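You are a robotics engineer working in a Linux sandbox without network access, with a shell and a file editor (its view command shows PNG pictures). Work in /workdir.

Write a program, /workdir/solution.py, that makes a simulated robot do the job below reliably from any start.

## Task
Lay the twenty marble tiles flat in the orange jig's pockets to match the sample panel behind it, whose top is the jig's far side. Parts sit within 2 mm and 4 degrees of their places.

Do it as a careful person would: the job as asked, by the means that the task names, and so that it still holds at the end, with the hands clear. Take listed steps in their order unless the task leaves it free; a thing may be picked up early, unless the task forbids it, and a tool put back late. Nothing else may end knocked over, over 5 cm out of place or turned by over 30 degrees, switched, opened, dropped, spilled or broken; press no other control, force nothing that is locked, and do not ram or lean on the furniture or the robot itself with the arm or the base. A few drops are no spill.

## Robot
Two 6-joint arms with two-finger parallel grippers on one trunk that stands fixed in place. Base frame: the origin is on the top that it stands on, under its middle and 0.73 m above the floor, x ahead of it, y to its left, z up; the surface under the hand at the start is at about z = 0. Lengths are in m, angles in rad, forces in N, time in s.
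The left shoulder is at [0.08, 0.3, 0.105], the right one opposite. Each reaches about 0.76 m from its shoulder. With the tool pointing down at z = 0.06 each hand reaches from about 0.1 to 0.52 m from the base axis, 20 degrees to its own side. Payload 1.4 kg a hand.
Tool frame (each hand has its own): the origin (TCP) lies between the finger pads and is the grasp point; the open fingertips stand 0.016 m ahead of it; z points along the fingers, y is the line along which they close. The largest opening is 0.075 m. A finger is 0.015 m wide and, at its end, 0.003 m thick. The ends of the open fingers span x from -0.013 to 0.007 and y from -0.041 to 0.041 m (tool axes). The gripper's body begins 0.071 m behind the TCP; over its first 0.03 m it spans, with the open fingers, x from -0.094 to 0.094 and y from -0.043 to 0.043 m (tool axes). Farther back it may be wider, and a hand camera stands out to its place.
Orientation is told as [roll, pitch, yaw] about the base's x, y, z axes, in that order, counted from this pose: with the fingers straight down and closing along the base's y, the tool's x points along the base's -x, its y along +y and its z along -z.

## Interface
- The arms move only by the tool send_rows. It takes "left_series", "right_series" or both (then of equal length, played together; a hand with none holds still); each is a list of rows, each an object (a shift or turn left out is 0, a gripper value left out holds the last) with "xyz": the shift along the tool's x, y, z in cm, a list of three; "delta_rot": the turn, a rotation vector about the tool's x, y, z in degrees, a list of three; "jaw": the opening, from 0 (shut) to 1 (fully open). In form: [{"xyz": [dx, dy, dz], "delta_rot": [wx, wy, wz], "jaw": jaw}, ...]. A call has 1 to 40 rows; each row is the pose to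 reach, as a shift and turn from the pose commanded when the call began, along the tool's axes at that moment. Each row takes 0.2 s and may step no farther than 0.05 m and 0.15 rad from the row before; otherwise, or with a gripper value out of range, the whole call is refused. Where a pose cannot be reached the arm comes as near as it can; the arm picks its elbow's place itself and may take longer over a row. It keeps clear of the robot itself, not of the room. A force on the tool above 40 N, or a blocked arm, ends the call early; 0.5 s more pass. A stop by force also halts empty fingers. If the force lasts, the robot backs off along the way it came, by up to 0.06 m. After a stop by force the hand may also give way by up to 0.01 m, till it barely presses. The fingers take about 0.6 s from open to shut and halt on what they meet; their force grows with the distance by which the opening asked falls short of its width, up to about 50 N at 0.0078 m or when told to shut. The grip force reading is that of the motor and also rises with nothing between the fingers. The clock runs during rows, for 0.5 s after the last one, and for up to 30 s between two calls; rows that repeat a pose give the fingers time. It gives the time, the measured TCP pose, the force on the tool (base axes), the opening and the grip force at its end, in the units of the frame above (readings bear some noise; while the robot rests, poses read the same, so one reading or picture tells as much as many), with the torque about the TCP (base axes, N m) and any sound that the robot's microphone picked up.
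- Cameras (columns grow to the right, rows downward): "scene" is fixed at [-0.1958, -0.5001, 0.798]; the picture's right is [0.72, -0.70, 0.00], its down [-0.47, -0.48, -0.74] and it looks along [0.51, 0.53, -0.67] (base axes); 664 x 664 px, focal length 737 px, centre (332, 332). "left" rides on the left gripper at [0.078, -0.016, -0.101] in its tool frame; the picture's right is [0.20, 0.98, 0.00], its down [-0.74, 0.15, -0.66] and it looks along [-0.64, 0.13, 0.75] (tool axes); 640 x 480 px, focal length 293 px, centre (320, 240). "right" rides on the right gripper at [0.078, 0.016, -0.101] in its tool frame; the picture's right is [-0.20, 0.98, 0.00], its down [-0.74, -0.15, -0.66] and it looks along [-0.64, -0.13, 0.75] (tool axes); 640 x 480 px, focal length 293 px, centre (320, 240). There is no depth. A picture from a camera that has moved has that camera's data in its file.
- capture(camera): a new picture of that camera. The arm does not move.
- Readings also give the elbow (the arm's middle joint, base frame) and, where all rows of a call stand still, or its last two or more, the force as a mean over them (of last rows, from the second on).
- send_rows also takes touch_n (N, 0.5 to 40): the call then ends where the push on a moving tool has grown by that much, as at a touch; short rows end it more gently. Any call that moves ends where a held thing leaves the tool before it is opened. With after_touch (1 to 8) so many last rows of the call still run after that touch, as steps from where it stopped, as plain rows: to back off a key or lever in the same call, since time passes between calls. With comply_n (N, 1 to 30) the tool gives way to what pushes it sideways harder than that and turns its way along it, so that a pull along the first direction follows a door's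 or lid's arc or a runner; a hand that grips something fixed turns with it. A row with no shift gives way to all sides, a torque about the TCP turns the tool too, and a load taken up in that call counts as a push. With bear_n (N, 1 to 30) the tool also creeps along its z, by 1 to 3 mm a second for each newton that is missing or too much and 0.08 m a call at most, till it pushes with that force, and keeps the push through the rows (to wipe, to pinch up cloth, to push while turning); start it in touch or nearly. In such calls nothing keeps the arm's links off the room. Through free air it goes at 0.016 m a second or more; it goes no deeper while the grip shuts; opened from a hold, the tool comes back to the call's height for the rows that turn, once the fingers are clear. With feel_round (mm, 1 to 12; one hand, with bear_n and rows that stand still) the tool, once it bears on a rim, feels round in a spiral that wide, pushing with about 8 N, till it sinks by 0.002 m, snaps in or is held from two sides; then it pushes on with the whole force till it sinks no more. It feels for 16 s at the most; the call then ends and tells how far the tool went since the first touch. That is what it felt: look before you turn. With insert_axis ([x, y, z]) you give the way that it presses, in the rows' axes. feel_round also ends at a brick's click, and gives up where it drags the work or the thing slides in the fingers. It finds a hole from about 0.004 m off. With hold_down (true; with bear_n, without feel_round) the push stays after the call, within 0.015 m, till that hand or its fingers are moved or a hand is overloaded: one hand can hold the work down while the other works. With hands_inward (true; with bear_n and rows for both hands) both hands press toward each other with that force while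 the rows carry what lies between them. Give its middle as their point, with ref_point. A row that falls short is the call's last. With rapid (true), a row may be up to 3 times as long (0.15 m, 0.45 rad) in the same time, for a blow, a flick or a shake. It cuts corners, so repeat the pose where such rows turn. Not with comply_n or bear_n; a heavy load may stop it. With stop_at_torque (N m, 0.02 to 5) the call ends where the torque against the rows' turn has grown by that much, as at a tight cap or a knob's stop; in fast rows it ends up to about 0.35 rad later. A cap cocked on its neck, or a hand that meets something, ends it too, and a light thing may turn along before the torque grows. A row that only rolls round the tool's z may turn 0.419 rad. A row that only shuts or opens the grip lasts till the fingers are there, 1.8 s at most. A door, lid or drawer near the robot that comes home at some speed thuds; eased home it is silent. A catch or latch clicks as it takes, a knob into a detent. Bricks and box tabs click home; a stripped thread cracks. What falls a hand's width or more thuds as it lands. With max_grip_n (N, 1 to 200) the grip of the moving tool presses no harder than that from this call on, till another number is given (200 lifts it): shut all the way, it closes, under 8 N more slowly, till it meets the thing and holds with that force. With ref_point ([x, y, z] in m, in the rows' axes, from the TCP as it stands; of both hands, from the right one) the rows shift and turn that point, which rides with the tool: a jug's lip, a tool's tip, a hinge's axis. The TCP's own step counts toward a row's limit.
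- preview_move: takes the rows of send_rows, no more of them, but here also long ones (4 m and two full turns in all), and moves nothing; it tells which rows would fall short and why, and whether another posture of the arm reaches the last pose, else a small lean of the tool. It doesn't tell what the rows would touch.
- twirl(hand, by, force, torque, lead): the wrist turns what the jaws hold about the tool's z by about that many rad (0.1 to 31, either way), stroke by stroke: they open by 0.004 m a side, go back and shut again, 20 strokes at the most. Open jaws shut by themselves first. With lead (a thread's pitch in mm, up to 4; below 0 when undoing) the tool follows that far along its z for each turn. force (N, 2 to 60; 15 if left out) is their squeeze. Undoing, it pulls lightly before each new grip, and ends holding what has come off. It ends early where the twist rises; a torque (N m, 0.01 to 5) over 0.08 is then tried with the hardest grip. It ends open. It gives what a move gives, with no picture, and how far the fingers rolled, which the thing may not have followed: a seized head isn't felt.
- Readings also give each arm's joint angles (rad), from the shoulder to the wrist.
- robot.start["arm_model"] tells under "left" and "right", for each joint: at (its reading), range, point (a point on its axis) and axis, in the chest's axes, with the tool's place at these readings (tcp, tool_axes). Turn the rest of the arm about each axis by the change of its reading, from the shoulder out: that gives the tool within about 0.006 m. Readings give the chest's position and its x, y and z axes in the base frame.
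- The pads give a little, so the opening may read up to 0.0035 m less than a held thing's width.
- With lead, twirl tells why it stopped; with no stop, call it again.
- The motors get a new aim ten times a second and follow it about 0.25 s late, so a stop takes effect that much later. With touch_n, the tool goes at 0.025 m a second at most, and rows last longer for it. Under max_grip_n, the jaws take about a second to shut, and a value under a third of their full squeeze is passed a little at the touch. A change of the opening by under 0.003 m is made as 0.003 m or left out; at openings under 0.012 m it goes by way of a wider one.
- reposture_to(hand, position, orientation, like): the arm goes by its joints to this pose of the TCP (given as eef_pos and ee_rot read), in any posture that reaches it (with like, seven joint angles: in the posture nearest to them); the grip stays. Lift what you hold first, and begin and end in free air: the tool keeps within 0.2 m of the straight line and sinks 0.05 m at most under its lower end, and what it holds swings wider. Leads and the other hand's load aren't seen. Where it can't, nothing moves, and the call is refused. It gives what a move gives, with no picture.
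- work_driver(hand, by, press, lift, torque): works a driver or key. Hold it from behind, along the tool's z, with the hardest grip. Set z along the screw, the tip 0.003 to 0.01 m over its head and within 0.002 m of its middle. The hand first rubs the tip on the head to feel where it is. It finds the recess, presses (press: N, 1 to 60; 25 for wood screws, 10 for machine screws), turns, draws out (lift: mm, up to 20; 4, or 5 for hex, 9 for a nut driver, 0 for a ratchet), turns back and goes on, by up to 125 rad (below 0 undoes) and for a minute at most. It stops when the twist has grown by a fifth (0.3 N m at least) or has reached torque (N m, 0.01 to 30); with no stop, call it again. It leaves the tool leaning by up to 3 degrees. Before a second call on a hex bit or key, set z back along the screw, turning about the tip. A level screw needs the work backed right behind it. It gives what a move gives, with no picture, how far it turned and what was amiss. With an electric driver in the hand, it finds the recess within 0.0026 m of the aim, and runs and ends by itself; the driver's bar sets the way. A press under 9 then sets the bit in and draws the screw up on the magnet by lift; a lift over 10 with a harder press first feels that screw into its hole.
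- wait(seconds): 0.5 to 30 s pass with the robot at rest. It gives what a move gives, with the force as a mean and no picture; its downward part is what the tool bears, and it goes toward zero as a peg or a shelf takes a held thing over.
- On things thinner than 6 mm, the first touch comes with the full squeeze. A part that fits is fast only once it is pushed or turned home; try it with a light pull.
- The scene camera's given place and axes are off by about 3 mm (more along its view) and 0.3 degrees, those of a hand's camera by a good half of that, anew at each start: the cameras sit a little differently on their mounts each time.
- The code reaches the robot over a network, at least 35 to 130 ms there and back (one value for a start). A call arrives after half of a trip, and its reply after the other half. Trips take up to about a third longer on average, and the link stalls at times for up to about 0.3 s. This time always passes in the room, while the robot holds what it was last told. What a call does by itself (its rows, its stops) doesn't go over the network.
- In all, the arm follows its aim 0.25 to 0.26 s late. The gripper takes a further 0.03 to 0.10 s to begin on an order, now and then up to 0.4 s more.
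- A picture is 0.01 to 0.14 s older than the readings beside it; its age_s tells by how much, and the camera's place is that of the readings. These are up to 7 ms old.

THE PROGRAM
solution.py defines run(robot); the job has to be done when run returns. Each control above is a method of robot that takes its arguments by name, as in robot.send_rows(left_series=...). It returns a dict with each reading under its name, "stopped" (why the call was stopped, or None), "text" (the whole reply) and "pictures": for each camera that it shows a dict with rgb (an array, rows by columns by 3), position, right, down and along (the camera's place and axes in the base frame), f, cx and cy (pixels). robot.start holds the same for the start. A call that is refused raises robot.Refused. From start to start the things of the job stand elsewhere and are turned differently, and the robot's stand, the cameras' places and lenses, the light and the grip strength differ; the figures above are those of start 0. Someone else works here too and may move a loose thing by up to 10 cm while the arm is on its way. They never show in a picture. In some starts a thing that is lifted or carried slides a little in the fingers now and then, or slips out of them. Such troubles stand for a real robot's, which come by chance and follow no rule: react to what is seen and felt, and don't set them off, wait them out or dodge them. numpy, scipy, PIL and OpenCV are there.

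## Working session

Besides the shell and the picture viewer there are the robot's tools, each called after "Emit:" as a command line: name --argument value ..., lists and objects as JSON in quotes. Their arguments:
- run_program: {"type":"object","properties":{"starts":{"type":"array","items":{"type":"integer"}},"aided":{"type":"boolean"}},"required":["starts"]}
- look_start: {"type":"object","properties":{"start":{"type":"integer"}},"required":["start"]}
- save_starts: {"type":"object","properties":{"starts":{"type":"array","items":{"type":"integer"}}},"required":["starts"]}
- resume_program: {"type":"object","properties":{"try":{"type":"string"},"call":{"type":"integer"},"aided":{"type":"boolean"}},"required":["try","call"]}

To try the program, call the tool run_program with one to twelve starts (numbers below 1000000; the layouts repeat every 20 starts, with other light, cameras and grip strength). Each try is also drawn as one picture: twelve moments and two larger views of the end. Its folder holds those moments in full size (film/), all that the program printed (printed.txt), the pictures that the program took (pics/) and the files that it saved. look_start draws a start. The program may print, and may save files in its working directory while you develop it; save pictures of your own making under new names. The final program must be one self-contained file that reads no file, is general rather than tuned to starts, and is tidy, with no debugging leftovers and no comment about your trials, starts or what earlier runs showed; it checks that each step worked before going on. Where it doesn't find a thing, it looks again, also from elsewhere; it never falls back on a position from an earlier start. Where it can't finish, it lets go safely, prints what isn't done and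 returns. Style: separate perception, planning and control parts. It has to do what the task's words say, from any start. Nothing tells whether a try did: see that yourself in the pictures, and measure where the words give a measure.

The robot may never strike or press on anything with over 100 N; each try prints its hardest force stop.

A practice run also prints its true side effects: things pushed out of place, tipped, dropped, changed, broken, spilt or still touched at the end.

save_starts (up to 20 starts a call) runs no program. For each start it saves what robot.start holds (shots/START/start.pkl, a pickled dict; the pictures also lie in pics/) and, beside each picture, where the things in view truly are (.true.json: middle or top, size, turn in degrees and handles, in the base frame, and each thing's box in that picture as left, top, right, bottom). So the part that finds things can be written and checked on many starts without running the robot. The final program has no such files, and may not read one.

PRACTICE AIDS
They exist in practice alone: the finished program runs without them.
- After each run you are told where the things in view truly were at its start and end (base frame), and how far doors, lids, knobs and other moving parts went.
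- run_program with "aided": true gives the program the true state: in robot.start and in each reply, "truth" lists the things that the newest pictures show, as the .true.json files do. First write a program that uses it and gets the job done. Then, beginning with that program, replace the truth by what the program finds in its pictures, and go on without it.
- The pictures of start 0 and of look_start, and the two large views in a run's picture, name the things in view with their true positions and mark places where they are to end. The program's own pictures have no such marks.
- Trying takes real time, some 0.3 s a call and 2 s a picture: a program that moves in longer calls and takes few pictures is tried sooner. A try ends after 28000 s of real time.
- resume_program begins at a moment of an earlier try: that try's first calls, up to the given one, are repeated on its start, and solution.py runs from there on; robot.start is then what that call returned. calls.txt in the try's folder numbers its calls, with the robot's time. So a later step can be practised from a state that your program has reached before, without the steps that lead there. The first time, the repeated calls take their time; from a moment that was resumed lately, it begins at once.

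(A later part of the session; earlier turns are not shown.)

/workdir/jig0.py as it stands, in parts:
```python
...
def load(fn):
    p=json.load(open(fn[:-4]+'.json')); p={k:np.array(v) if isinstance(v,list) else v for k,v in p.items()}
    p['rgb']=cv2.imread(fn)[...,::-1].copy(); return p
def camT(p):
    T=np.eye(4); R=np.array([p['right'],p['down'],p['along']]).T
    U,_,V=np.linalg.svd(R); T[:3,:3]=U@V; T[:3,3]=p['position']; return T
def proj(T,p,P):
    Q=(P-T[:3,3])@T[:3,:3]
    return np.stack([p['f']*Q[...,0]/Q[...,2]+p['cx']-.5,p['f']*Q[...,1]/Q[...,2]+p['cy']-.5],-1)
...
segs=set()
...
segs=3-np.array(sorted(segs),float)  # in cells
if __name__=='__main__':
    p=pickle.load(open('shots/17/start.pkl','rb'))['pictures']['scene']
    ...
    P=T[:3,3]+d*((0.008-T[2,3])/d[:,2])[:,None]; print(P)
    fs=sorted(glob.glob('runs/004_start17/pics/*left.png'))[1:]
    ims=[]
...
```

View /workdir/v/a.png

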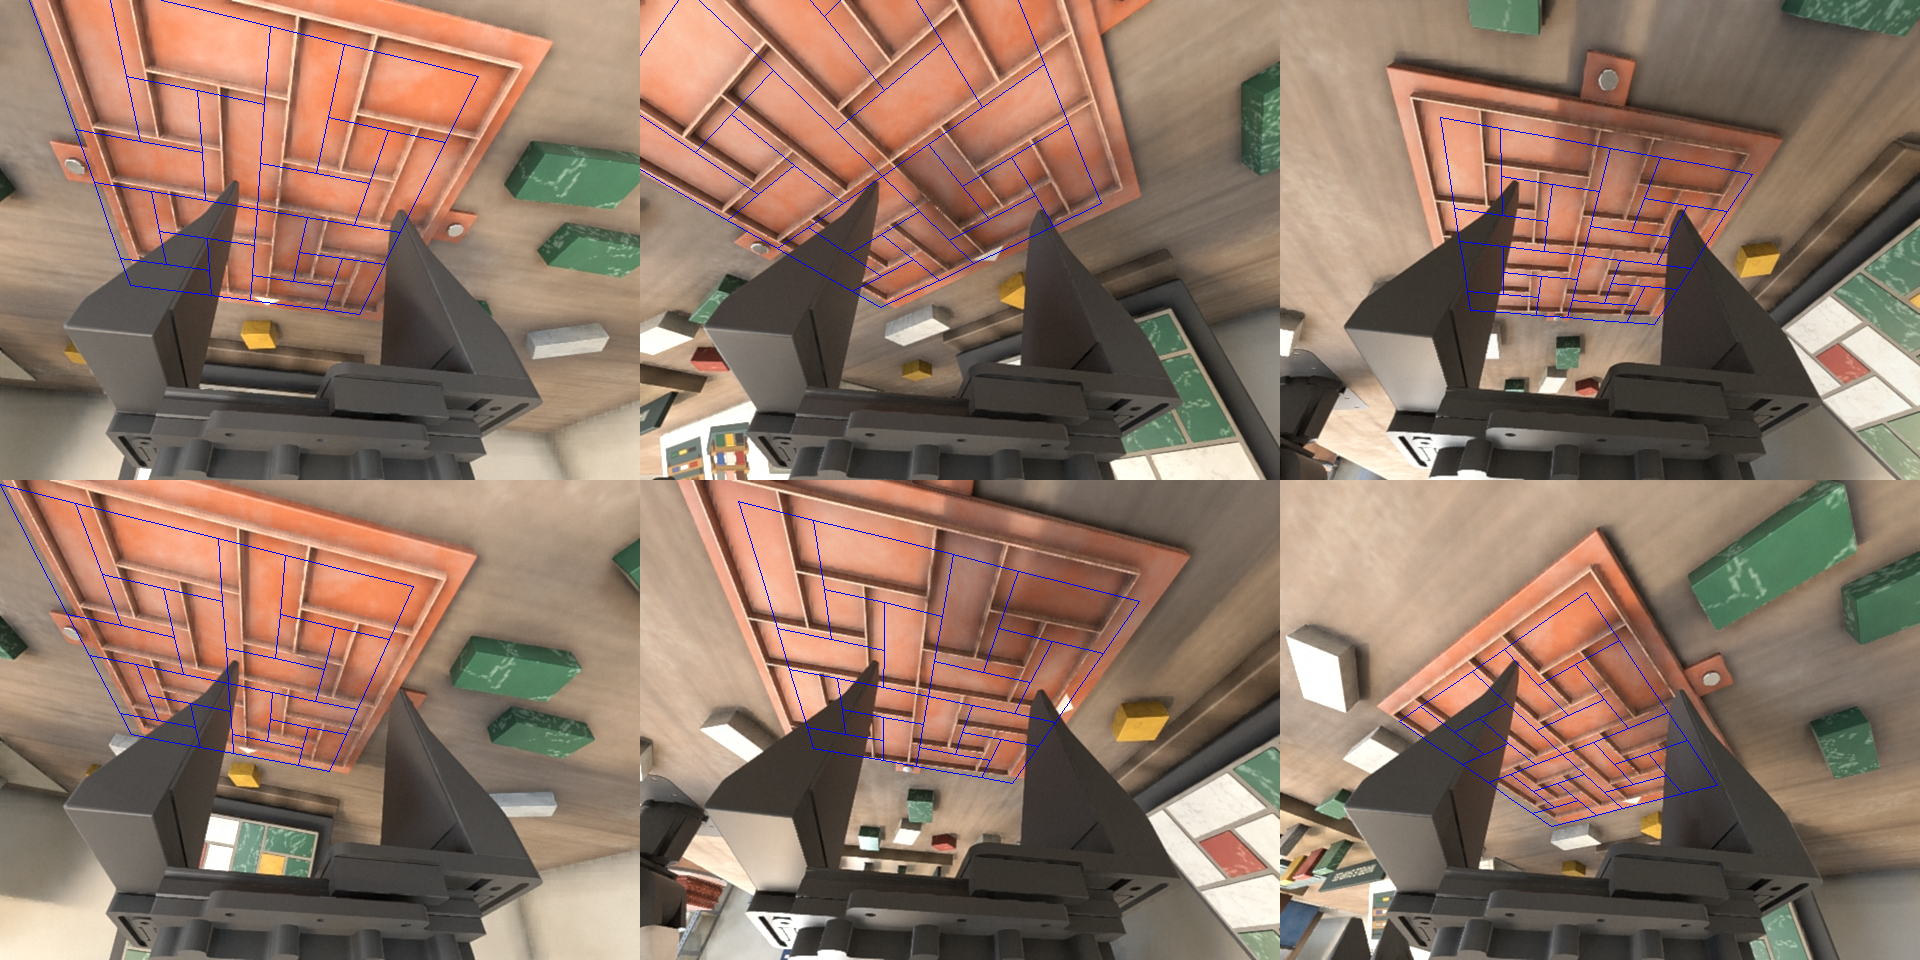

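```bash
cd /workdir; cat > jig1.py <<'E'
from jig0 import *
import time
C=np.array([0.357,-0.004]); ZT=0.008; PITCH=0.03
def pts(n):
    t=(np.arange(n)+.5)/n*0.7+0.15
    P=segs[:,0,None]+(segs[:,1]-segs[:,0])[:,None]*t[None,:,None]
    D=np.repeat((segs[:,1]-segs[:,0])[:,None],n,1)
    P=P.reshape(-1,2)*PITCH+C; D=D.reshape(-1,2)
    return np.c_[P,np.full(len(P),ZT)],np.c_[D,np.zeros(len(D))]
def pert(T,x):
    U=T.copy(); U[:3,:3]=Rot.from_rotvec(x[3:6]).as_matrix()@T[:3,:3]; U[:3,3]+=x[:3]; return U
def orange(p):
    f=cv2.GaussianBlur(p['rgb'].astype('f4'),(0,0),1.5)
    return ((f[...,0]-f[...,1])/(f[...,0]+5)>0.2)&(f[...,0]>60)
def coarse(p,T):
    g=p['rgb'].astype('f4')[...,1]
    r=np.maximum(cv2.GaussianBlur(g,(0,0),0.8)-cv2.medianBlur(p['rgb'][...,1],9),0)
    om=cv2.morphologyEx(orange(p).astype('u1'),cv2.MORPH_CLOSE,np.ones((7,7)))
    r=np.minimum(r,30)*om
    P,_=pts(3); rng=np.random.default_rng(0)
    mu=np.zeros(6); L=np.diag([.008,.008,.006,.05,.05,.04])
    for s in [6,5,4,3,3,2,2,1.5,1]:
        m=cv2.GaussianBlur(r,(0,0),s); m=m-cv2.GaussianBlur(r,(0,0),3*s+4)
        m=np.pad(m,1)
        X=mu+rng.normal(size=(2000,6))@L.T
        R=Rot.from_rotvec(X[:,3:]).as_matrix()@T[:3,:3]
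        Q=(P[None]-(T[:3,3]+X[:,:3])[:,None])@R
        u=np.clip(p['f']*Q[...,0]/Q[...,2]+320+1,0,641).astype(int); v=np.clip(p['f']*Q[...,1]/Q[...,2]+240+1,0,481).astype(int)
        sc=m[v,u].mean(1); b=X[np.argsort(-sc)[:60]]
        mu=b.mean(0); L=np.linalg.cholesky(np.cov(b.T)*1.3+np.diag([1e-4]*3+[1e-3]*3)**2)
    return pert(T,mu),om
def refine(p,T,om):
    g=p['rgb'].astype('f4').mean(2)
    P,D=pts(8)
    for rad in [5,3,2]:
        a=proj(T,p,P); t=proj(T,p,P+D*1e-3)-a; t/=np.linalg.norm(t,axis=1)[:,None]; n=np.c_[-t[:,1],t[:,0]]
        up=proj(T,p,P+[0,0,1e-3])-a; n*=np.sign((n*up).sum(1))[:,None]
        ok=(a[:,0]>8)&(a[:,0]<631)&(a[:,1]>8)&(a[:,1]<471); ok[ok]&=om[a[ok,1].astype(int),a[ok,0].astype(int)]>0
        a,t,n,Pk=a[ok],t[ok],n[ok],P[ok]
        s=np.arange(-rad-2,rad+2.01,.25)
        G=a[:,None,None]+n[:,None,None]*s[None,:,None,None]+t[:,None,None]*np.arange(-2,3)[None,None,:,None]
        pr=map_coordinates(g,[G[...,1],G[...,0]],order=3).mean(2)
        rr=pr[:,8:-8]-(pr[:,:-16]+pr[:,16:])/2
        k=np.clip(rr.argmax(1),1,rr.shape[1]-2); i=np.arange(len(k))
        off=s[8:-8][k]+.25*np.clip((rr[i,k-1]-rr[i,k+1])/(2*(rr[i,k-1]-2*rr[i,k]+rr[i,k+1])-1e-9),-1,1)
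        good=rr[i,k]>10
        m=(a+n*off[:,None])[good]; n=n[good]; Pk=Pk[good]
        f=lambda x:((proj(pert(T,x),p,Pk)-m)*n).sum(1)
        r=least_squares(f,np.zeros(6),loss='cauchy',f_scale=.4,x_scale=[1e-3]*3+[1e-2]*3); T=pert(T,r.x)
    return T,r.fun,m,n,Pk
if __name__=='__main__':
    out=[]
    for fn in sorted(glob.glob('runs/004_start17/pics/*left.png'))[1:]:
        p=load(fn); T0=camT(p); T,om=coarse(p,T0); T,res,m,n,Pk=refine(p,T,om)
        print(fn[-12:-9],len(res),round(np.median(abs(res)),2),(T0[:3,3]*1000).round(1),((T[:3,3]-T0[:3,3])*1000).round(1),np.degrees(Rot.from_matrix(T[:3,:3]@T0[:3,:3].T).as_rotvec()).round(2))
        out.append((fn,T0,T,res,m,n,Pk))
    pickle.dump(out,open('fit004.pkl','wb'))
E
time python3 jig1.py
```

```text
007 425 0.09 [250.7  13.  150.8] [ 0.8 -8.3 -8.6] [-0.73 -2.47 -0.53]
011 423 0.09 [250.8  13.1 150.8] [ 0.8 -8.4 -8.6] [-0.73 -2.46 -0.52]
013 422 0.08 [252.3  14.  151.6] [ 0.9 -8.2 -8.8] [-0.72 -2.5  -0.46]
015 419 0.09 [253.1  13.2 151.5] [ 0.8 -8.  -8.8] [-0.73 -2.49 -0.49]
018 422 0.08 [254.9  13.2 151.7] [ 0.9 -8.3 -9. ] [-0.72 -2.46 -0.47]
020 420 0.09 [255.9  12.5 151.6] [ 1.2 -7.9 -8.9] [-0.72 -2.51 -0.42]
022 417 0.08 [256.3  12.9 151.6] [ 1.  -8.1 -8.9] [-0.72 -2.49 -0.46]
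024 417 0.07 [257.7  12.7 151.5] [ 0.7 -7.9 -8.7] [-0.72 -2.49 -0.45]
026 412 0.09 [257.1  13.  150.9] [ 1.2 -8.1 -8.8] [-0.71 -2.49 -0.41]
029 417 0.08 [256.3  13.1 150.4] [ 1.7 -7.9 -8.7] [-0.7  -2.47 -0.36]
031 414 0.08 [255.6  13.5 149.2] [ 1.8 -7.7 -8.8] [-0.7  -2.47 -0.35]
033 408 0.08 [254.7  13.2 149. ] [ 2.2 -7.3 -8.8] [-0.7  -2.5  -0.26]
035 406 0.07 [253.9  13.4 148.6] [ 2.2 -7.2 -8.7] [-0.7  -2.48 -0.25]
037 414 0.09 [252.5  12.6 148.5] [ 2.3 -7.1 -8.9] [-0.7  -2.48 -0.24]
040 414 0.09 [252.5  12.6 148.6] [ 2.3 -7.1 -8.9] [-0.69 -2.48 -0.24]
042 413 0.08 [251.7  13.5 149.2] [ 2.3 -7.5 -9.1] [-0.7  -2.5  -0.23]
044 420 0.08 [251.9  13.5 149.2] [ 2.1 -7.5 -9. ] [-0.7  -2.5  -0.26]
046 411 0.09 [252.6  13.1 150.1] [ 1.8 -7.5 -8.8] [-0.7  -2.51 -0.31]
048 408 0.09 [252.6  13.4 149.3] [ 1.7 -7.6 -8.8] [-0.71 -2.48 -0.35]
051 413 0.08 [252.5  14.2 148.9] [ 1.2 -7.9 -8.8] [-0.7  -2.47 -0.41]
053 415 0.09 [251.7  15.2 148.4] [ 1.2 -8.1 -8.8] [-0.68 -2.49 -0.44]
055 416 0.07 [252.1  16.4 148.2] [ 1.  -8.3 -8.9] [-0.68 -2.48 -0.48]
057 416 0.08 [252.   16.7 148.4] [ 1.1 -8.3 -8.9] [-0.68 -2.48 -0.48]
059 419 0.08 [252.3  17.7 148.5] [ 1.2 -7.9 -8.8] [-0.66 -2.49 -0.45]
062 417 0.08 [251.8  17.5 148.2] [ 1.5 -7.6 -8.8] [-0.66 -2.49 -0.39]
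064 420 0.08 [251.4  17.4 148.7] [ 2.1 -7.6 -9. ] [-0.7  -2.49 -0.32]
066 409 0.07 [252.5  16.3 149.5] [ 1.8 -7.4 -8.9] [-0.68 -2.52 -0.26]
068 412 0.07 [252.5  16.2 149.5] [ 1.8 -7.3 -8.8] [-0.68 -2.51 -0.26]
070 409 0.08 [252.3  15.  150.1] [ 2.3 -7.1 -8.8] [-0.73 -2.53 -0.23]
073 415 0.08 [253.   14.2 151.1] [ 2.4 -7.1 -8.9] [-0.72 -2.52 -0.22]
075 419 0.08 [252.8  13.7 151.1] [ 2.3 -7.1 -9. ] [-0.73 -2.51 -0.22]
077 418 0.08 [252.3  12.  150.9] [ 2.2 -7.1 -8.7] [-0.73 -2.51 -0.25]
079 419 0.08 [252.6  12.3 150.9] [ 1.9 -7.4 -8.7] [-0.73 -2.51 -0.29]
081 417 0.07 [252.3  13.  150.6] [ 1.9 -7.9 -8.8] [-0.72 -2.49 -0.31]
084 415 0.08 [252.1  13.2 151.3] [ 1.7 -7.8 -9.2] [-0.7  -2.51 -0.34]
086 414 0.08 [252.1  13.2 151.3] [ 1.7 -7.8 -9.2] [-0.7  -2.51 -0.34]
088 425 0.08 [252.4  13.  152.6] [ 1.8 -7.9 -8.9] [-0.7  -2.5  -0.31]
090 422 0.07 [252.4  13.  152.6] [ 1.8 -7.9 -8.9] [-0.7  -2.5  -0.31]
092 420 0.08 [252.1  12.9 152.8] [ 1.7 -7.4 -8.7] [-0.73 -2.51 -0.34]
095 422 0.08 [252.5  12.8 154.8] [ 1.6 -7.6 -9. ] [-0.72 -2.49 -0.31]
097 422 0.08 [252.5  12.8 154.8] [ 1.6 -7.6 -9. ] [-0.72 -2.49 -0.31]
099 421 0.08 [252.2  12.9 153.9] [ 1.8 -7.7 -8.8] [-0.7  -2.5  -0.34]
101 421 0.08 [252.4  12.9 153.8] [ 1.7 -7.7 -8.8] [-0.7  -2.5  -0.36]
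103 426 0.07 [252.7  12.8 153.3] [ 1.7 -7.8 -8.6] [-0.71 -2.48 -0.36]
106 422 0.07 [252.8  12.9 152.3] [ 1.4 -7.8 -8.7] [-0.69 -2.5  -0.34]
108 420 0.08 [252.8  13.  151.2] [ 1.3 -7.8 -8.7] [-0.7  -2.49 -0.37]
110 413 0.07 [252.5  13.1 150.3] [ 1.5 -7.8 -8.8] [-0.69 -2.51 -0.35]
112 416 0.08 [252.1  13.3 149.1] [ 1.8 -7.8 -8.7] [-0.71 -2.49 -0.37]
114 413 0.07 [252.3  12.9 149.8] [ 1.7 -7.6 -8.8] [-0.7  -2.5  -0.32]
117 412 0.08 [252.3  13.  149.8] [ 1.6 -7.6 -8.8] [-0.71 -2.52 -0.31]
120 446 0.1 [284.3  77.3 138.6] [ 2.7 -8.1 -8.8] [-0.43 -2.65 -0.19]
124 426 0.14 [320.2 141.9 147.5] [ 1.8 -9.1 -5.4] [-0.65 -2.71 -0.09]
128 416 0.12 [191.1  47.7 118. ] [ 2.3 -8.1 -6.8] [-0.97 -2.31 -0.18]
132 403 0.1 [331.4 124.8 131.2] [ 2.3 -9.4 -5. ] [-0.44 -2.94 -0.22]
135 436 0.11 [337.5 129.5 158.7] [ 1.9 -9.  -6.1] [-0.63 -2.82 -0.19]
139 444 0.11 [337.3 151.2 137.4] [ 2.4 -9.9 -4.3] [-0.29 -2.93 -0.25]
143 394 0.07 [273.4  26.1 148.2] [ 1.1 -8.2 -8.5] [-0.55 -2.54 -0.47]
147 434 0.12 [304.3 142.1 131.4] [ 2.3 -9.  -4.9] [-0.53 -2.87 -0.01]
150 453 0.11 [240.9 130.3 120.9] [ 2.6 -9.2 -6.5] [-0.56 -2.56 -0.21]
154 444 0.09 [353.1 115.3 150.7] [ 2.7 -8.7 -5.1] [-0.39 -2.9  -0.12]
157 489 0.08 [224.8 101.9 138. ] [ 2.9 -8.5 -7.1] [-0.63 -2.51  0.06]
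161 473 0.1 [236.9  62.9 149.9] [ 2.1 -8.9 -8.9] [-0.74 -2.53 -0.27]
164 395 0.1 [299.3 162.9 141.1] [ 1.8 -9.8 -6. ] [-0.59 -2.98 -0.43]
168 404 0.14 [313.4 164.2 145.9] [ 2.  -9.4 -5.2] [-0.57 -2.89 -0.29]
171 374 0.07 [298.8 127.3 140.2] [ 2.4 -8.9 -7.2] [-0.37 -2.61 -0.35]
175 437 0.09 [290.3  77.3 159.4] [ 2.5 -8.5 -8.5] [-0.58 -2.5  -0.25]
178 464 0.1 [198.6  32.3 137.8] [ 2.6 -8.4 -6.7] [-1.06 -2.28 -0.16]
182 412 0.15 [351.8 157.  141.6] [ 1.4 -9.9 -4.6] [-0.49 -2.83 -0.35]
185 439 0.12 [341.  119.3 144.6] [ 1.7 -8.8 -5.5] [-0.7  -2.74 -0.15]
189 432 0.08 [252.1  28.4 161.4] [ 1.5 -8.3 -8. ] [-0.57 -2.53 -0.37]
192 416 0.08 [259.4  -3.  156.9] [ 2.4 -7.8 -8.1] [-0.62 -2.47 -0.14]
195 401 0.08 [301.9  68.5 150.7] [ 2.1 -9.2 -7.6] [-0.44 -2.6  -0.26]
199 430 0.08 [230.   65.6 137.8] [ 2.4 -7.9 -6.9] [-0.63 -2.47 -0.3 ]
202 410 0.1 [291.2 101.1 137.2] [ 1.5 -9.3 -6.2] [-0.83 -2.75 -0.08]
206 443 0.11 [347.4 127.5 144.4] [ 1.6 -9.9 -5.8] [-0.58 -2.8  -0.41]
209 410 0.07 [305.6  75.3 153.7] [ 1.5 -9.6 -8.7] [-0.54 -2.56 -0.49]
212 468 0.08 [297.5 114.3 162.3] [ 1.6 -9.5 -7.2] [-0.78 -2.85 -0.24]
216 419 0.09 [295.7  58.6 143.9] [ 1.6 -9.4 -8.5] [-0.51 -2.56 -0.47]
219 458 0.07 [250.7 107.2 164.1] [ 1.3 -9.2 -8.7] [-0.52 -2.66 -0.42]
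222 439 0.08 [240.4   9.7 148.2] [ 2.4 -7.5 -8.5] [-0.9  -2.42 -0.21]
226 482 0.1 [238.3  70.4 149.8] [ 2.2 -9.  -8.4] [-0.78 -2.43 -0.04]
229 381 0.08 [303.4  68.7 140.3] [ 1.6 -9.4 -8.6] [-0.61 -2.55 -0.42]
232 441 0.13 [328.4 158.6 162.7] [ 1.6 -9.2 -4.9] [-0.52 -2.89 -0.18]
236 480 0.09 [208.6  43.8 146.1] [ 3.  -7.6 -7.1] [-0.81 -2.38 -0.09]
239 458 0.1 [360.6 136.  147.5] [ 2.4 -9.6 -5.1] [-0.36 -2.89 -0.35]
242 408 0.08 [235.3 133.8 152.6] [ 2.5 -7.9 -8.5] [-0.48 -2.73 -0.19]
real	0m19.130s
user	0m18.569s
sys	0m0.661s
```

```bash
cd /workdir; cat > exbase.py <<'E'
import numpy as np, pickle, time
from scipy.spatial.transform import Rotation as Rot
R0=np.diag([-1.,1,-1])
def ori(rpy): return Rot.from_euler('xyz',rpy).as_matrix()@R0
log=[]; cmd={}; last={}
def rec(tag,r,side):
    r=dict(r); r.pop('truth',None); r.pop('text',None)
    log.append((tag,side,cmd.get(side),r))
    if 'time' in r: last.update(r)
def rep(side,p,o):
    r=robot.reposture_to(hand=side,position=list(p),orientation=list(o)); cmd[side]=(np.array(p,float),ori(o)); rec('rep',r,side)
def move(side,p,R,hold=0,n=None,jaw=None,tag='move',**kw):
    p0,Rc=cmd[side]
    d=Rc.T@(np.array(p)-p0); w=Rot.from_matrix(Rc.T@R).as_rotvec()
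    n=n or int(max(1,np.ceil(np.linalg.norm(d)/0.02),np.ceil(np.linalg.norm(w)/0.1)))
    rows=[{'xyz':list(d*100*k/n),'delta_rot':list(np.degrees(w*k/n))} for k in list(range(1,n+1))+[n]*hold]
    if jaw is not None:
        for r in rows: r['jaw']=jaw
    r=robot.send_rows(**{side+'_series':rows},**kw); cmd[side]=(np.array(p,float),R); rec(tag,r,side)
    if r['stopped']: print(r['stopped'])
    return r
def cap(side): rec('cap',robot.capture(camera=side),side)
def wait(side,s): rec('wait',robot.wait(seconds=s),side)
def read(side): return np.array(last[side+'_eef_pos']),ori(last[side+'_ee_rot'])
def run(r):
    global robot
    robot=r
    try: body()
    finally: pickle.dump(log,open('log.pkl','wb'))
E
cat exbase.py > solution.py; cat >> solution.py <<'E'
def body():
    S='left'
    rep(S,[0.33,0.03,0.05],[0,0,0])
    for i in range(6): wait(S,0.5)
    for i in range(4): move(S,cmd[S][0],cmd[S][1],tag='still')
    rng=np.random.default_rng(0)
    for i in range(6):
        p=np.array([rng.uniform(.29,.38),rng.uniform(-.0,.08),rng.uniform(.05,.06)])
        R=ori([0,0,rng.choice([0,-1.57])])
        move(S,p,R,hold=0,tag='go'); wait(S,.5); wait(S,1)
        for k in range(6):
            pr,Rr=read(S)
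            move(S,cmd[S][0]+(p-pr),R@Rr.T@cmd[S][1],hold=0,tag=('corr',p,R))
        for k in range(5):
            move(S,cmd[S][0]-[0,0,.003],cmd[S][1],n=2,tag='down')
    move(S,[.30,.10,.06],ori([0,0,0]),hold=2,jaw=0.4)
    rep('right',[0.30,-0.15,0.06],[0,0,1.57])
    move('right',[0.30,-0.02,0.06],Rot.from_euler('z',1.57).as_matrix()@ori([0,-.35,0]),hold=3); cap('right')
    move(S,[.30,.07,.04],ori([0,0,0]),hold=2,jaw=0.0);cap('right')
    move(S,[.30,.07,.04],ori([0,0,.6]),hold=2,jaw=0.4);cap('right')
E
```

```text
(no output)
```

Emit:
run_program --starts '[17]' --aided true

```text
start 17: the program ran to its end; ended at 108 s after 103 calls; force stops 0; side effects: none; picture: runs/005_start17/film.png
truly, at the start (base frame, m): white marble tile middle [0.214, -0.097, 0.008], turned -64.0 degrees; white marble tile middle [0.357, -0.275, 0.008], turned -98.0 degrees; green marble tile middle [0.289, 0.292, 0.008], turned -89.0 degrees; green marble tile middle [0.306, -0.316, 0.008], turned -90.0 degrees; red marble square middle [0.303, 0.361, 0.008], turned -20.0 degrees; white marble tile middle [0.158, 0.116, 0.008], turned -164.0 degrees; yellow marble square middle [0.589, -0.186, 0.008], turned 89.0 degrees; green marble tile middle [0.236, 0.187, 0.008], turned 69.0 degrees; white marble tile middle [0.093, -0.153, 0.008], turned -117.0 degrees; green marble tile middle [0.138, 0.203, 0.008], turned -107.0 degrees; green marble tile middle [0.345, 0.208, 0.008], turned -90.0 degrees; green marble tile middle [0.367, -0.189, 0.008], turned -83.0 degrees; white marble tile middle [0.276, -0.16, 0.008], turned -89.0 degrees; white marble tile middle [0.473, -0.3, 0.008], turned -91.0 degrees; yellow marble square middle [0.506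, -0.003, 0.008], turned 18.0 degrees; green marble tile middle [0.299, 0.153, 0.008], turned -85.0 degrees
truly, at the end (base frame, m): white marble tile middle [0.214, -0.097, 0.008], turned -64.0 degrees; green marble tile middle [0.289, 0.292, 0.008], turned -89.0 degrees; red marble square middle [0.303, 0.361, 0.008], turned -20.0 degrees; white marble tile middle [0.158, 0.116, 0.008], turned -164.0 degrees; yellow marble square middle [0.589, -0.186, 0.008], turned 89.0 degrees; green marble tile middle [0.236, 0.187, 0.008], turned 69.0 degrees; white marble tile middle [0.093, -0.153, 0.008], turned -117.0 degrees; green marble tile middle [0.138, 0.203, 0.008], turned -107.0 degrees; green marble tile middle [0.345, 0.208, 0.008], turned -90.0 degrees; white marble tile middle [0.276, -0.16, 0.008], turned -89.0 degrees; white marble tile middle [0.473, -0.3, 0.008], turned -91.0 degrees; yellow marble square middle [0.506, -0.003, 0.008], turned 18.0 degrees; green marble tile middle [0.299, 0.153, 0.008], turned -85.0 degrees; red marble square middle [0.411, -0.303, 0.008], turned -50.0 degrees; white marble tile middle [0.496, -0.108, 0.008], turned -91.0 degrees; green marble tile middle [0.448, 0.168, 0.008], turned 3.0 degrees
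```

```bash
cd /workdir; cat > showlog.py <<'E'
import pickle,sys,numpy as np
from scipy.spatial.transform import Rotation as Rot
np.set_printoptions(precision=1,suppress=True,linewidth=200)
R0=np.diag([-1.,1,-1])
def ori(rpy): return Rot.from_euler('xyz',rpy).as_matrix()@R0
for tag,S,c,r in pickle.load(open(sys.argv[1]+'/log.pkl','rb')):
    if 'time' not in r: continue
    p=np.array(r[S+'_eef_pos']); R=ori(r[S+'_ee_rot'])
    s=f"{r['time']:6.1f} {tag if isinstance(tag,str) else tag[0]:6s} p{p*1000} err {(p-c[0])*1000} {Rot.from_matrix(R@c[1].T).as_rotvec()*1000} F{np.array(r[S+'_ft_force'])} w{r[S+'_gripper_width']} {r[S+'_gripper_force']}"
    if not isinstance(tag,str): s+=f"  tgt {(p-tag[1])*1000} {Rot.from_matrix(R@tag[2].T).as_rotvec()*1000}"
    print(s, r['stopped'] or '')
E
python3 showlog.py runs/005_start17
```

```text
   1.2 rep    p[329.7  26.3  52.4] err [-0.3 -3.7  2.4] [-9. -7. -9.] F[-1.7  1.7  0.7] w0.075 0.0 
   2.3 wait   p[328.2  28.1  50.9] err [-1.8 -1.9  0.9] [-5.  0. -9.] F[ 0.2  0.6 -0.2] w0.075 0.1 
   3.3 wait   p[328.3  28.2  50.9] err [-1.7 -1.8  0.9] [-5.  0. -9.] F[-0.2 -0.8  0.5] w0.075 0.1 
   4.3 wait   p[328.3  28.2  50.9] err [-1.7 -1.8  0.9] [-5.  0. -9.] F[-0.2  0.7  0.4] w0.075 0.1 
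   5.4 wait   p[328.4  28.3  50.9] err [-1.6 -1.7  0.9] [-5.  0. -9.] F[0.3 0.3 0.4] w0.075 0.0 
   6.4 wait   p[328.4  28.3  50.9] err [-1.6 -1.7  0.9] [-5.  0. -9.] F[-0.3  0.4 -0.8] w0.075 0.0 
   7.5 wait   p[328.4  28.3  50.9] err [-1.6 -1.7  0.9] [-5.  0. -7.] F[ 0.5 -0.6  0. ] w0.075 0.0 
   8.2 still  p[328.5  28.4  50.9] err [-1.5 -1.6  0.9] [-5.  0. -7.] F[-0.4  0.3 -0.7] w0.075 0.0 
   8.9 still  p[328.5  28.4  50.9] err [-1.5 -1.6  0.9] [-5.  0. -7.] F[-0.3 -0.4  1.5] w0.075 0.2 
   9.7 still  p[328.5  28.4  50.9] err [-1.5 -1.6  0.9] [-5.  0. -7.] F[-1.  -0.3 -0.3] w0.075 0.1 
  10.4 still  p[328.5  28.4  50.9] err [-1.5 -1.6  0.9] [-5.  0. -7.] F[-0.5 -0.2  0.3] w0.075 0.1 
  11.2 go     p[346.3  21.1  51.7] err [-1.  -0.5  1.3] [-5.  0.  0.] F[-1.4  0.8 -0.9] w0.075 0.1 
  12.2 wait   p[346.3  20.9  51.8] err [-1.  -0.7  1.4] [-5.  0.  0.] F[-0.2  0.5 -0.7] w0.075 0.0 
  13.8 wait   p[346.3  20.9  51.9] err [-1.  -0.7  1.5] [-5.  0.  0.] F[-1.  -0.2  0.2] w0.075 0.0 
  14.5 corr   p[346.9  20.5  50.3] err [-1.5 -1.8  1.4] [-5. -2. -3.] F[-1.1  1.9  0.6] w0.075 0.0  tgt [-0.4 -1.1 -0.1] [-0. -2. -3.] 
  15.3 corr   p[348.6  21.7  50.7] err [-0.2 -1.6  1.7] [-7. -4. -3.] F[ 0.9 -0.3  0.4] w0.075 0.1  tgt [1.3 0.1 0.3] [-2. -2. -0.] 
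  16.0 corr   p[346.8  22.9  50.6] err [-0.7 -0.3  1.9] [-2.  1. -3.] F[-1.5  0.4  0.5] w0.075 0.0  tgt [-0.5  1.3  0.2] [ 5.  5. -0.] 
  16.9 corr   p[348.3  21.3  49.1] err [ 0.3 -0.6  0.6] [-3. -1. -5.] F[ 1.5 -0.4 -0.1] w0.075 0.1  tgt [ 1.  -0.3 -1.3] [-1. -2. -2.] 
  17.6 corr   p[347.   21.7  48.1] err [-0.1 -0.5 -1.8] [-3.  1. -4.] F[ 0.5 -1.5  0.1] w0.075 0.0  tgt [-0.3  0.1 -2.3] [-0.  2.  1.] 
  18.4 corr   p[346.7  22.2  47.9] err [-0.7  0.1 -4.3] [-1.  5. -3.] F[ 0.5 -1.  -1.1] w0.075 0.0  tgt [-0.6  0.6 -2.5] [2. 4. 1.] 
  19.3 down   p[347.3  21.9  47.7] err [-0.1 -0.2 -1.5] [-1.  3. -3.] F[ 0.4 -0.7  0.9] w0.075 0.0 
  20.3 down   p[346.7  22.2  45. ] err [-0.7  0.1 -1.2] [-1.  3. -3.] F[ 0.6  0.  -0.4] w0.075 0.1 
  21.2 down   p[346.6  21.8  42.9] err [-0.8 -0.3 -0.3] [-3.  1. -3.] F[ 0.7 -0.6  0.5] w0.075 0.0 
  22.2 down   p[346.6  21.9  40.3] err [-0.8 -0.2  0.1] [-3.  1. -3.] F[-0.1 -0.7  0.9] w0.075 0.1 
  23.1 down   p[346.9  21.7  38.4] err [-0.5 -0.4  1.2] [-5. -1. -2.] F[0.2 0.4 0.3] w0.075 0.0 
  24.3 go     p[363.5  71.7  54. ] err [ 0.3 -1.3 -2.1] [ 4.  5. -2.] F[-0.1 -0.6  0.1] w0.075 0.0 
  25.3 wait   p[363.5  71.6  54. ] err [ 0.3 -1.4 -2.1] [ 5.  3. -0.] F[ 0.2 -0.1 -0.2] w0.075 0.1 
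  26.9 wait   p[363.5  71.6  54. ] err [ 0.3 -1.4 -2.1] [ 4.  3. -0.] F[0.6 0.  0.6] w0.075 0.0 
  27.6 corr   p[362.6  73.4  56.4] err [-0.3 -1.  -1.7] [ 2.  3. -0.] F[-0.2 -0.8  0.6] w0.075 0.1  tgt [-0.6  0.4  0.3] [-2.  0.  0.] 
  28.4 corr   p[362.5  73.1  56.3] err [-1.  -1.  -1.5] [ 0.  3. -2.] F[-1.2  1.4  0.1] w0.075 0.1  tgt [-0.7  0.1  0.2] [-2.  0. -2.] 
  29.1 corr   p[363.2  73.2  57.2] err [-1.  -0.8 -0.4] [-2.  3. -2.] F[-1.9  0.1  0.1] w0.075 0.0  tgt [0.  0.2 1.1] [-2.  0.  0.] 
  29.9 corr   p[363.5  73.4  56.9] err [-0.7 -0.4  0.5] [-4.  1. -2.] F[ 1.2 -1.2  0. ] w0.075 0.1  tgt [0.3 0.4 0.8] [-2. -2. -0.] 
  30.6 corr   p[363.2  73.1  56.7] err [-0.7 -0.3  1.1] [-6. -1. -4.] F[-0.2 -0.1  0.5] w0.075 0.1  tgt [0.  0.1 0.6] [-2. -2. -2.] 
  31.5 corr   p[363.9  73.9  55.4] err [0.  0.6 0.4] [-1.  1.  1.] F[-2.3  1.3 -0.4] w0.075 0.1  tgt [ 0.7  0.9 -0.7] [5. 2. 5.] 
  32.4 down   p[363.8  73.3  53.6] err [-0.1 -0.   1.6] [-1. -1. -1.] F[-0.2 -0.6  0.5] w0.075 0.0 
  33.4 down   p[364.   72.9  51.2] err [ 0.1 -0.4  2.2] [-2. -2.  0.] F[ 0.2 -0.6  0.2] w0.075 0.1 
  34.3 down   p[363.7  72.9  48.4] err [-0.2 -0.4  2.4] [-2. -2.  0.] F[ 0.  -0.2  0. ] w0.075 0.1 
  35.3 down   p[363.2  72.8  45.1] err [-0.7 -0.5  2.1] [-1.  1. -1.] F[-0.5  0.3  0.6] w0.075 0.0 
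  36.2 down   p[364.   73.   41.9] err [ 0.1 -0.3  1.9] [-3. -3. -1.] F[ 1.   0.3 -0.8] w0.075 0.0 
  37.2 go     p[356.9  43.3  60.4] err [ 1.2 -0.2  1. ] [ 2. -3.  2.] F[ 0.7 -1.   0.1] w0.075 0.0 
  38.2 wait   p[356.5  42.7  60. ] err [ 0.8 -0.8  0.6] [ 0. -3.  2.] F[ 0.2  0.8 -0.5] w0.075 0.2 
  39.8 wait   p[356.5  42.7  60. ] err [ 0.8 -0.8  0.6] [ 0. -3.  2.] F[0.5 1.3 0.1] w0.075 0.1 
  40.5 corr   p[355.5  43.4  58. ] err [ 0.7 -0.9 -0.7] [ 4. -3.  2.] F[ 0.2 -0.7  1.2] w0.075 0.0  tgt [-0.2 -0.1 -1.4] [4. 0. 0.] 
  41.3 corr   p[355.5  43.7  58.2] err [ 0.5 -0.7 -1.9] [2. 1. 3.] F[0.6 0.7 0.1] w0.075 0.0  tgt [-0.2  0.2 -1.2] [-2.  4.  1.] 
  42.0 corr   p[355.1  43.9  58.6] err [-0.  -0.3 -2.6] [2. 6. 4.] F[ 0.1  0.1 -0.9] w0.075 0.0  tgt [-0.6  0.4 -0.8] [-0.  5.  1.] 
  42.8 corr   p[355.3  43.6  59.6] err [-0.4 -0.1 -2.4] [ 4.  9. -2.] F[-0.6  0.4 -1.3] w0.075 0.0  tgt [-0.4  0.1  0.2] [ 2.  3. -6.] 
  43.6 corr   p[355.8  42.6  59.8] err [-0.2 -1.  -1.9] [ 2.  6. -2.] F[ 0.4 -0.2 -0.6] w0.075 0.1  tgt [ 0.1 -0.9  0.4] [-2. -3. -0.] 
  44.4 corr   p[356.3  43.8  59.6] err [ 0.4 -0.7 -1.7] [ 2.  3. -1.] F[ 1.1 -0.8  0.6] w0.075 0.1  tgt [0.6 0.3 0.2] [ 0. -3.  1.] 
  45.3 down   p[355.1  44.8  57.1] err [-0.8  0.3 -1.2] [ 2.  4. -1.] F[0.2 0.  0. ] w0.075 0.2 
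  46.3 down   p[355.7  44.1  55.7] err [-0.2 -0.4  0.4] [-0.  1. -1.] F[ 2.4 -1.3  0.5] w0.075 0.0 
  47.2 down   p[356.   43.6  53.6] err [ 0.1 -0.9  1.3] [-2. -1. -0.] F[ 0.2 -0.5  0.6] w0.075 0.1 
  48.2 down   p[356.4  44.9  50.1] err [0.5 0.4 0.8] [-2. -1.  2.] F[-0.9  0.5  0. ] w0.075 0.2 
  49.1 down   p[356.5  43.8  48.4] err [ 0.6 -0.7  2.1] [-4. -5. -0.] F[-0.4 -0.7  1.1] w0.075 0.1 
  52.9 go     p[291.8  69.4  48.1] err [ 1.6  0.8 -2.2] [3. 5. 3.] F[0.7 0.2 0.1] w0.075 0.0 
  53.9 wait   p[291.8  69.5  48.1] err [ 1.6  0.9 -2.2] [3. 5. 3.] F[ 0.7 -0.5 -0.1] w0.075 0.1 
  55.4 wait   p[291.8  69.5  48.1] err [ 1.6  0.9 -2.2] [3. 5. 3.] F[-0.4 -0.8  0.6] w0.075 0.0 
  56.4 corr   p[289.9  67.9  51.5] err [ 1.2  0.2 -1.1] [-0.  2. -1.] F[ 1.9 -2.   0.4] w0.075 0.0  tgt [-0.3 -0.7  1.2] [-3. -3. -4.] 
  57.1 corr   p[289.1  69.2  50.5] err [ 0.1  0.8 -0.9] [-2.  0.  2.] F[-0.2 -0.1 -0.8] w0.075 0.1  tgt [-1.1  0.6  0.2] [-2. -2.  3.] 
  57.9 corr   p[291.2  68.9  51.8] err [1.  1.1 0.6] [-3. -3.  1.] F[-1.2  0.5 -0.3] w0.075 0.0  tgt [1.  0.3 1.5] [-1. -3. -1.] 
  58.6 corr   p[290.   67.9  51.7] err [0.8 0.4 1.9] [-5. -7. -3.] F[0.3 0.3 0.3] w0.075 0.1  tgt [-0.2 -0.7  1.4] [-2. -4. -4.] 
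  59.4 corr   p[290.7  68.5  49.8] err [1.2 0.3 1.4] [-5. -6.  0.] F[ 0.6 -0.9  0.8] w0.075 0.1  tgt [ 0.5 -0.1 -0.5] [-0.  1.  3.] 
  60.1 corr   p[289.9  68.3  49.3] err [0.9 0.1 0.3] [-5. -2.  1.] F[0.2 0.3 0.6] w0.075 0.1  tgt [-0.3 -0.3 -1. ] [-0.  4.  1.] 
  61.1 down   p[289.8  68.1  47. ] err [ 0.8 -0.1  1. ] [-7. -4. -1.] F[0.9 0.5 0.1] w0.075 0.1 
  62.0 down   p[290.1  68.   44.1] err [ 1.1 -0.2  1.1] [-7. -4.  1.] F[ 0.  -0.3  0. ] w0.075 0.0 
  63.0 down   p[289.4  68.   42.5] err [ 0.4 -0.2  2.5] [-7. -6. -1.] F[ 0.1  0.2 -0.4] w0.075 0.1 
  63.9 down   p[289.1  67.6  38.9] err [ 0.1 -0.6  1.9] [-7. -6. -1.] F[0.2 0.4 1.3] w0.075 0.0 
  64.9 down   p[289.   67.4  36.8] err [-0.  -0.8  2.8] [-8. -6. -2.] F[ 0.6 -0.3  2.1] w0.075 0.1 
  68.6 go     p[354.   12.2  60.1] err [-1.7 -1.9  1.5] [-5. -5. -8.] F[-1.5  1.9 -0.5] w0.075 0.0 
  69.7 wait   p[354.   12.1  60.2] err [-1.7 -2.   1.6] [-5. -5. -8.] F[-0.9  0.6 -0.3] w0.075 0.1 
  71.2 wait   p[354.   12.1  60.2] err [-1.7 -2.   1.6] [-5. -5. -8.] F[-1.2  0.5 -1.2] w0.075 0.2 
  72.0 corr   p[357.   14.4  59. ] err [-0.3 -1.6  1.9] [-5. -5. -5.] F[ 0.9  0.4 -0.3] w0.075 0.2  tgt [1.3 0.3 0.4] [0. 0. 3.] 
  72.7 corr   p[355.9  14.9  57.1] err [-0.1 -0.8  0.4] [-2. -3. -2.] F[0.4 0.6 0.2] w0.075 0.0  tgt [ 0.2  0.8 -1.5] [3. 2. 3.] 
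  73.5 corr   p[356.1  14.7  58.6] err [ 0.3 -0.1  0.4] [-1. -1. -0.] F[0.  1.1 0.1] w0.075 0.1  tgt [ 0.4  0.6 -0. ] [1. 2. 2.] 
  74.2 corr   p[355.8  14.4  58.7] err [0.5 0.2 0.4] [ 1.  1. -0.] F[-1.3 -0.2  0.2] w0.075 0.0  tgt [0.1 0.3 0.1] [ 2.  2. -0.] 
  75.0 corr   p[355.7  14.3  57.7] err [ 0.5  0.5 -0.5] [ 3.  3. -0.] F[ 0.1 -0.7  0.4] w0.075 0.1  tgt [ 0.   0.2 -0.9] [ 2.  2. -0.] 
  75.7 corr   p[355.3  13.5  57.2] err [ 0.1 -0.1 -1.9] [ 5.  1. -0.] F[ 1.2 -1.2  0.4] w0.075 0.2  tgt [-0.4 -0.6 -1.4] [ 2. -2.  0.] 
  76.7 down   p[355.8  14.2  54.6] err [ 0.6  0.6 -1.5] [ 5.  1. -0.] F[ 0.9 -0.8  0.4] w0.075 0.1 
  77.7 down   p[355.2  14.3  52.3] err [ 0.   0.7 -0.8] [ 5.  1. -0.] F[ 3.2 -2.4  0.5] w0.075 0.1 
  78.7 down   p[354.7  14.7  49. ] err [-0.5  1.1 -1.1] [ 5.  3. -0.] F[ 0.5 -0.1  0.3] w0.075 0.0 
  79.6 down   p[355.   14.4  46.9] err [-0.2  0.8 -0.2] [ 3. -1. -0.] F[ 2.6 -2.2  0.8] w0.075 0.1 
  80.6 down   p[355.4  14.1  44.9] err [0.2 0.5 0.8] [ 1. -2. -0.] F[-0.3 -1.1 -0.4] w0.075 0.0 
  84.4 go     p[318.2  35.5  48.3] err [ 1.2  1.7 -2. ] [4. 1. 4.] F[-1.7  3.2 -0.6] w0.075 0.1 
  85.5 wait   p[317.9  35.3  48.5] err [ 0.9  1.5 -1.8] [4. 1. 3.] F[ 0.9  0.4 -0.6] w0.075 0.1 
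  87.0 wait   p[317.9  35.3  48.5] err [ 0.9  1.5 -1.8] [4. 1. 3.] F[ 0.  -0.4 -0.5] w0.075 0.0 
  87.9 corr   p[318.1  34.6  50.6] err [ 2.1  2.3 -1.5] [2. 0. 6.] F[ 0.6 -0.8 -0.6] w0.075 0.1  tgt [1.1 0.8 0.3] [-2. -1.  3.] 
  88.6 corr   p[315.7  33.5  50.9] err [ 0.8  2.  -0.8] [ 5. -0.  0.] F[ 0.  -0.2 -0.4] w0.075 0.0  tgt [-1.3 -0.3  0.6] [ 3. -0. -6.] 
  89.4 corr   p[316.2  33.3  50.6] err [ 0.   1.4 -0.5] [ 3.  4. -1.] F[-0.2  0.6 -1.5] w0.075 0.1  tgt [-0.8 -0.5  0.3] [-2.  4. -1.] 
  90.1 corr   p[317.3  32.5  50.4] err [ 0.3  0.1 -0.4] [-1.  0. -2.] F[-0.3  0.   0.7] w0.075 0.0  tgt [ 0.3 -1.3  0.1] [-4. -4. -1.] 
  90.9 corr   p[316.9  33.8  48.8] err [ 0.3  0.1 -1.9] [-3. -2. -3.] F[0.5 1.1 0.1] w0.075 0.1  tgt [-0.1 -0.  -1.5] [-2. -2. -1.] 
  91.6 corr   p[316.9  33.8  52.7] err [0.2 0.1 0.5] [-3. -2. -2.] F[-0.1  0.6 -0.6] w0.075 0.0  tgt [-0.1 -0.   2.4] [0. 0. 1.] 
  92.6 down   p[317.1  33.1  51.7] err [ 0.4 -0.6  2.5] [-5. -4. -4.] F[-0.3  0.  -0.6] w0.075 0.1 
  93.5 down   p[317.4  33.2  49.1] err [ 0.7 -0.5  2.9] [-5. -4. -4.] F[ 0.9  0.1 -0.1] w0.075 0.0 
  94.5 down   p[317.2  33.6  45.6] err [ 0.5 -0.1  2.4] [-1. -2. -2.] F[-0.7  0.7  0.3] w0.075 0.0 
  95.5 down   p[317.6  33.   42. ] err [ 0.9 -0.7  1.8] [-5. -4. -2.] F[-0.5  0.   0.1] w0.075 0.0 
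  96.4 down   p[317.9  32.9  39.6] err [ 1.2 -0.8  2.4] [-5. -4. -2.] F[ 0.2 -0.1  0.8] w0.075 0.1 
 100.5 move   p[300.6  99.2  58.3] err [ 0.6 -0.8 -1.7] [ 3.  5. -9.] F[ 0.2 -0.6  0.3] w0.0296 0.1 
 101.8 rep    p[ 300.7 -148.3   59.8] err [ 0.7  1.7 -0.2] [2. 3. 0.] F[1.6 1.  1.1] w0.075 0.0 
 104.3 move   p[301.3 -21.9  61.5] err [ 1.3 -1.9  1.5] [-6.  -4.7 -2.7] F[-1.7 -0.2  0.4] w0.075 0.1 
 105.6 move   p[300.7  94.   55.9] err [ 0.7 24.  15.9] [-2. -3.  5.] F[-0.4 -0.5 -0.2] w0.0 45.2 
 107.8 move   p[300.7  90.   52.8] err [ 0.7 20.  12.8] [ 3.   4.5 -3. ] F[ 0.   0.1 -0.4] w0.03 0.0 
```

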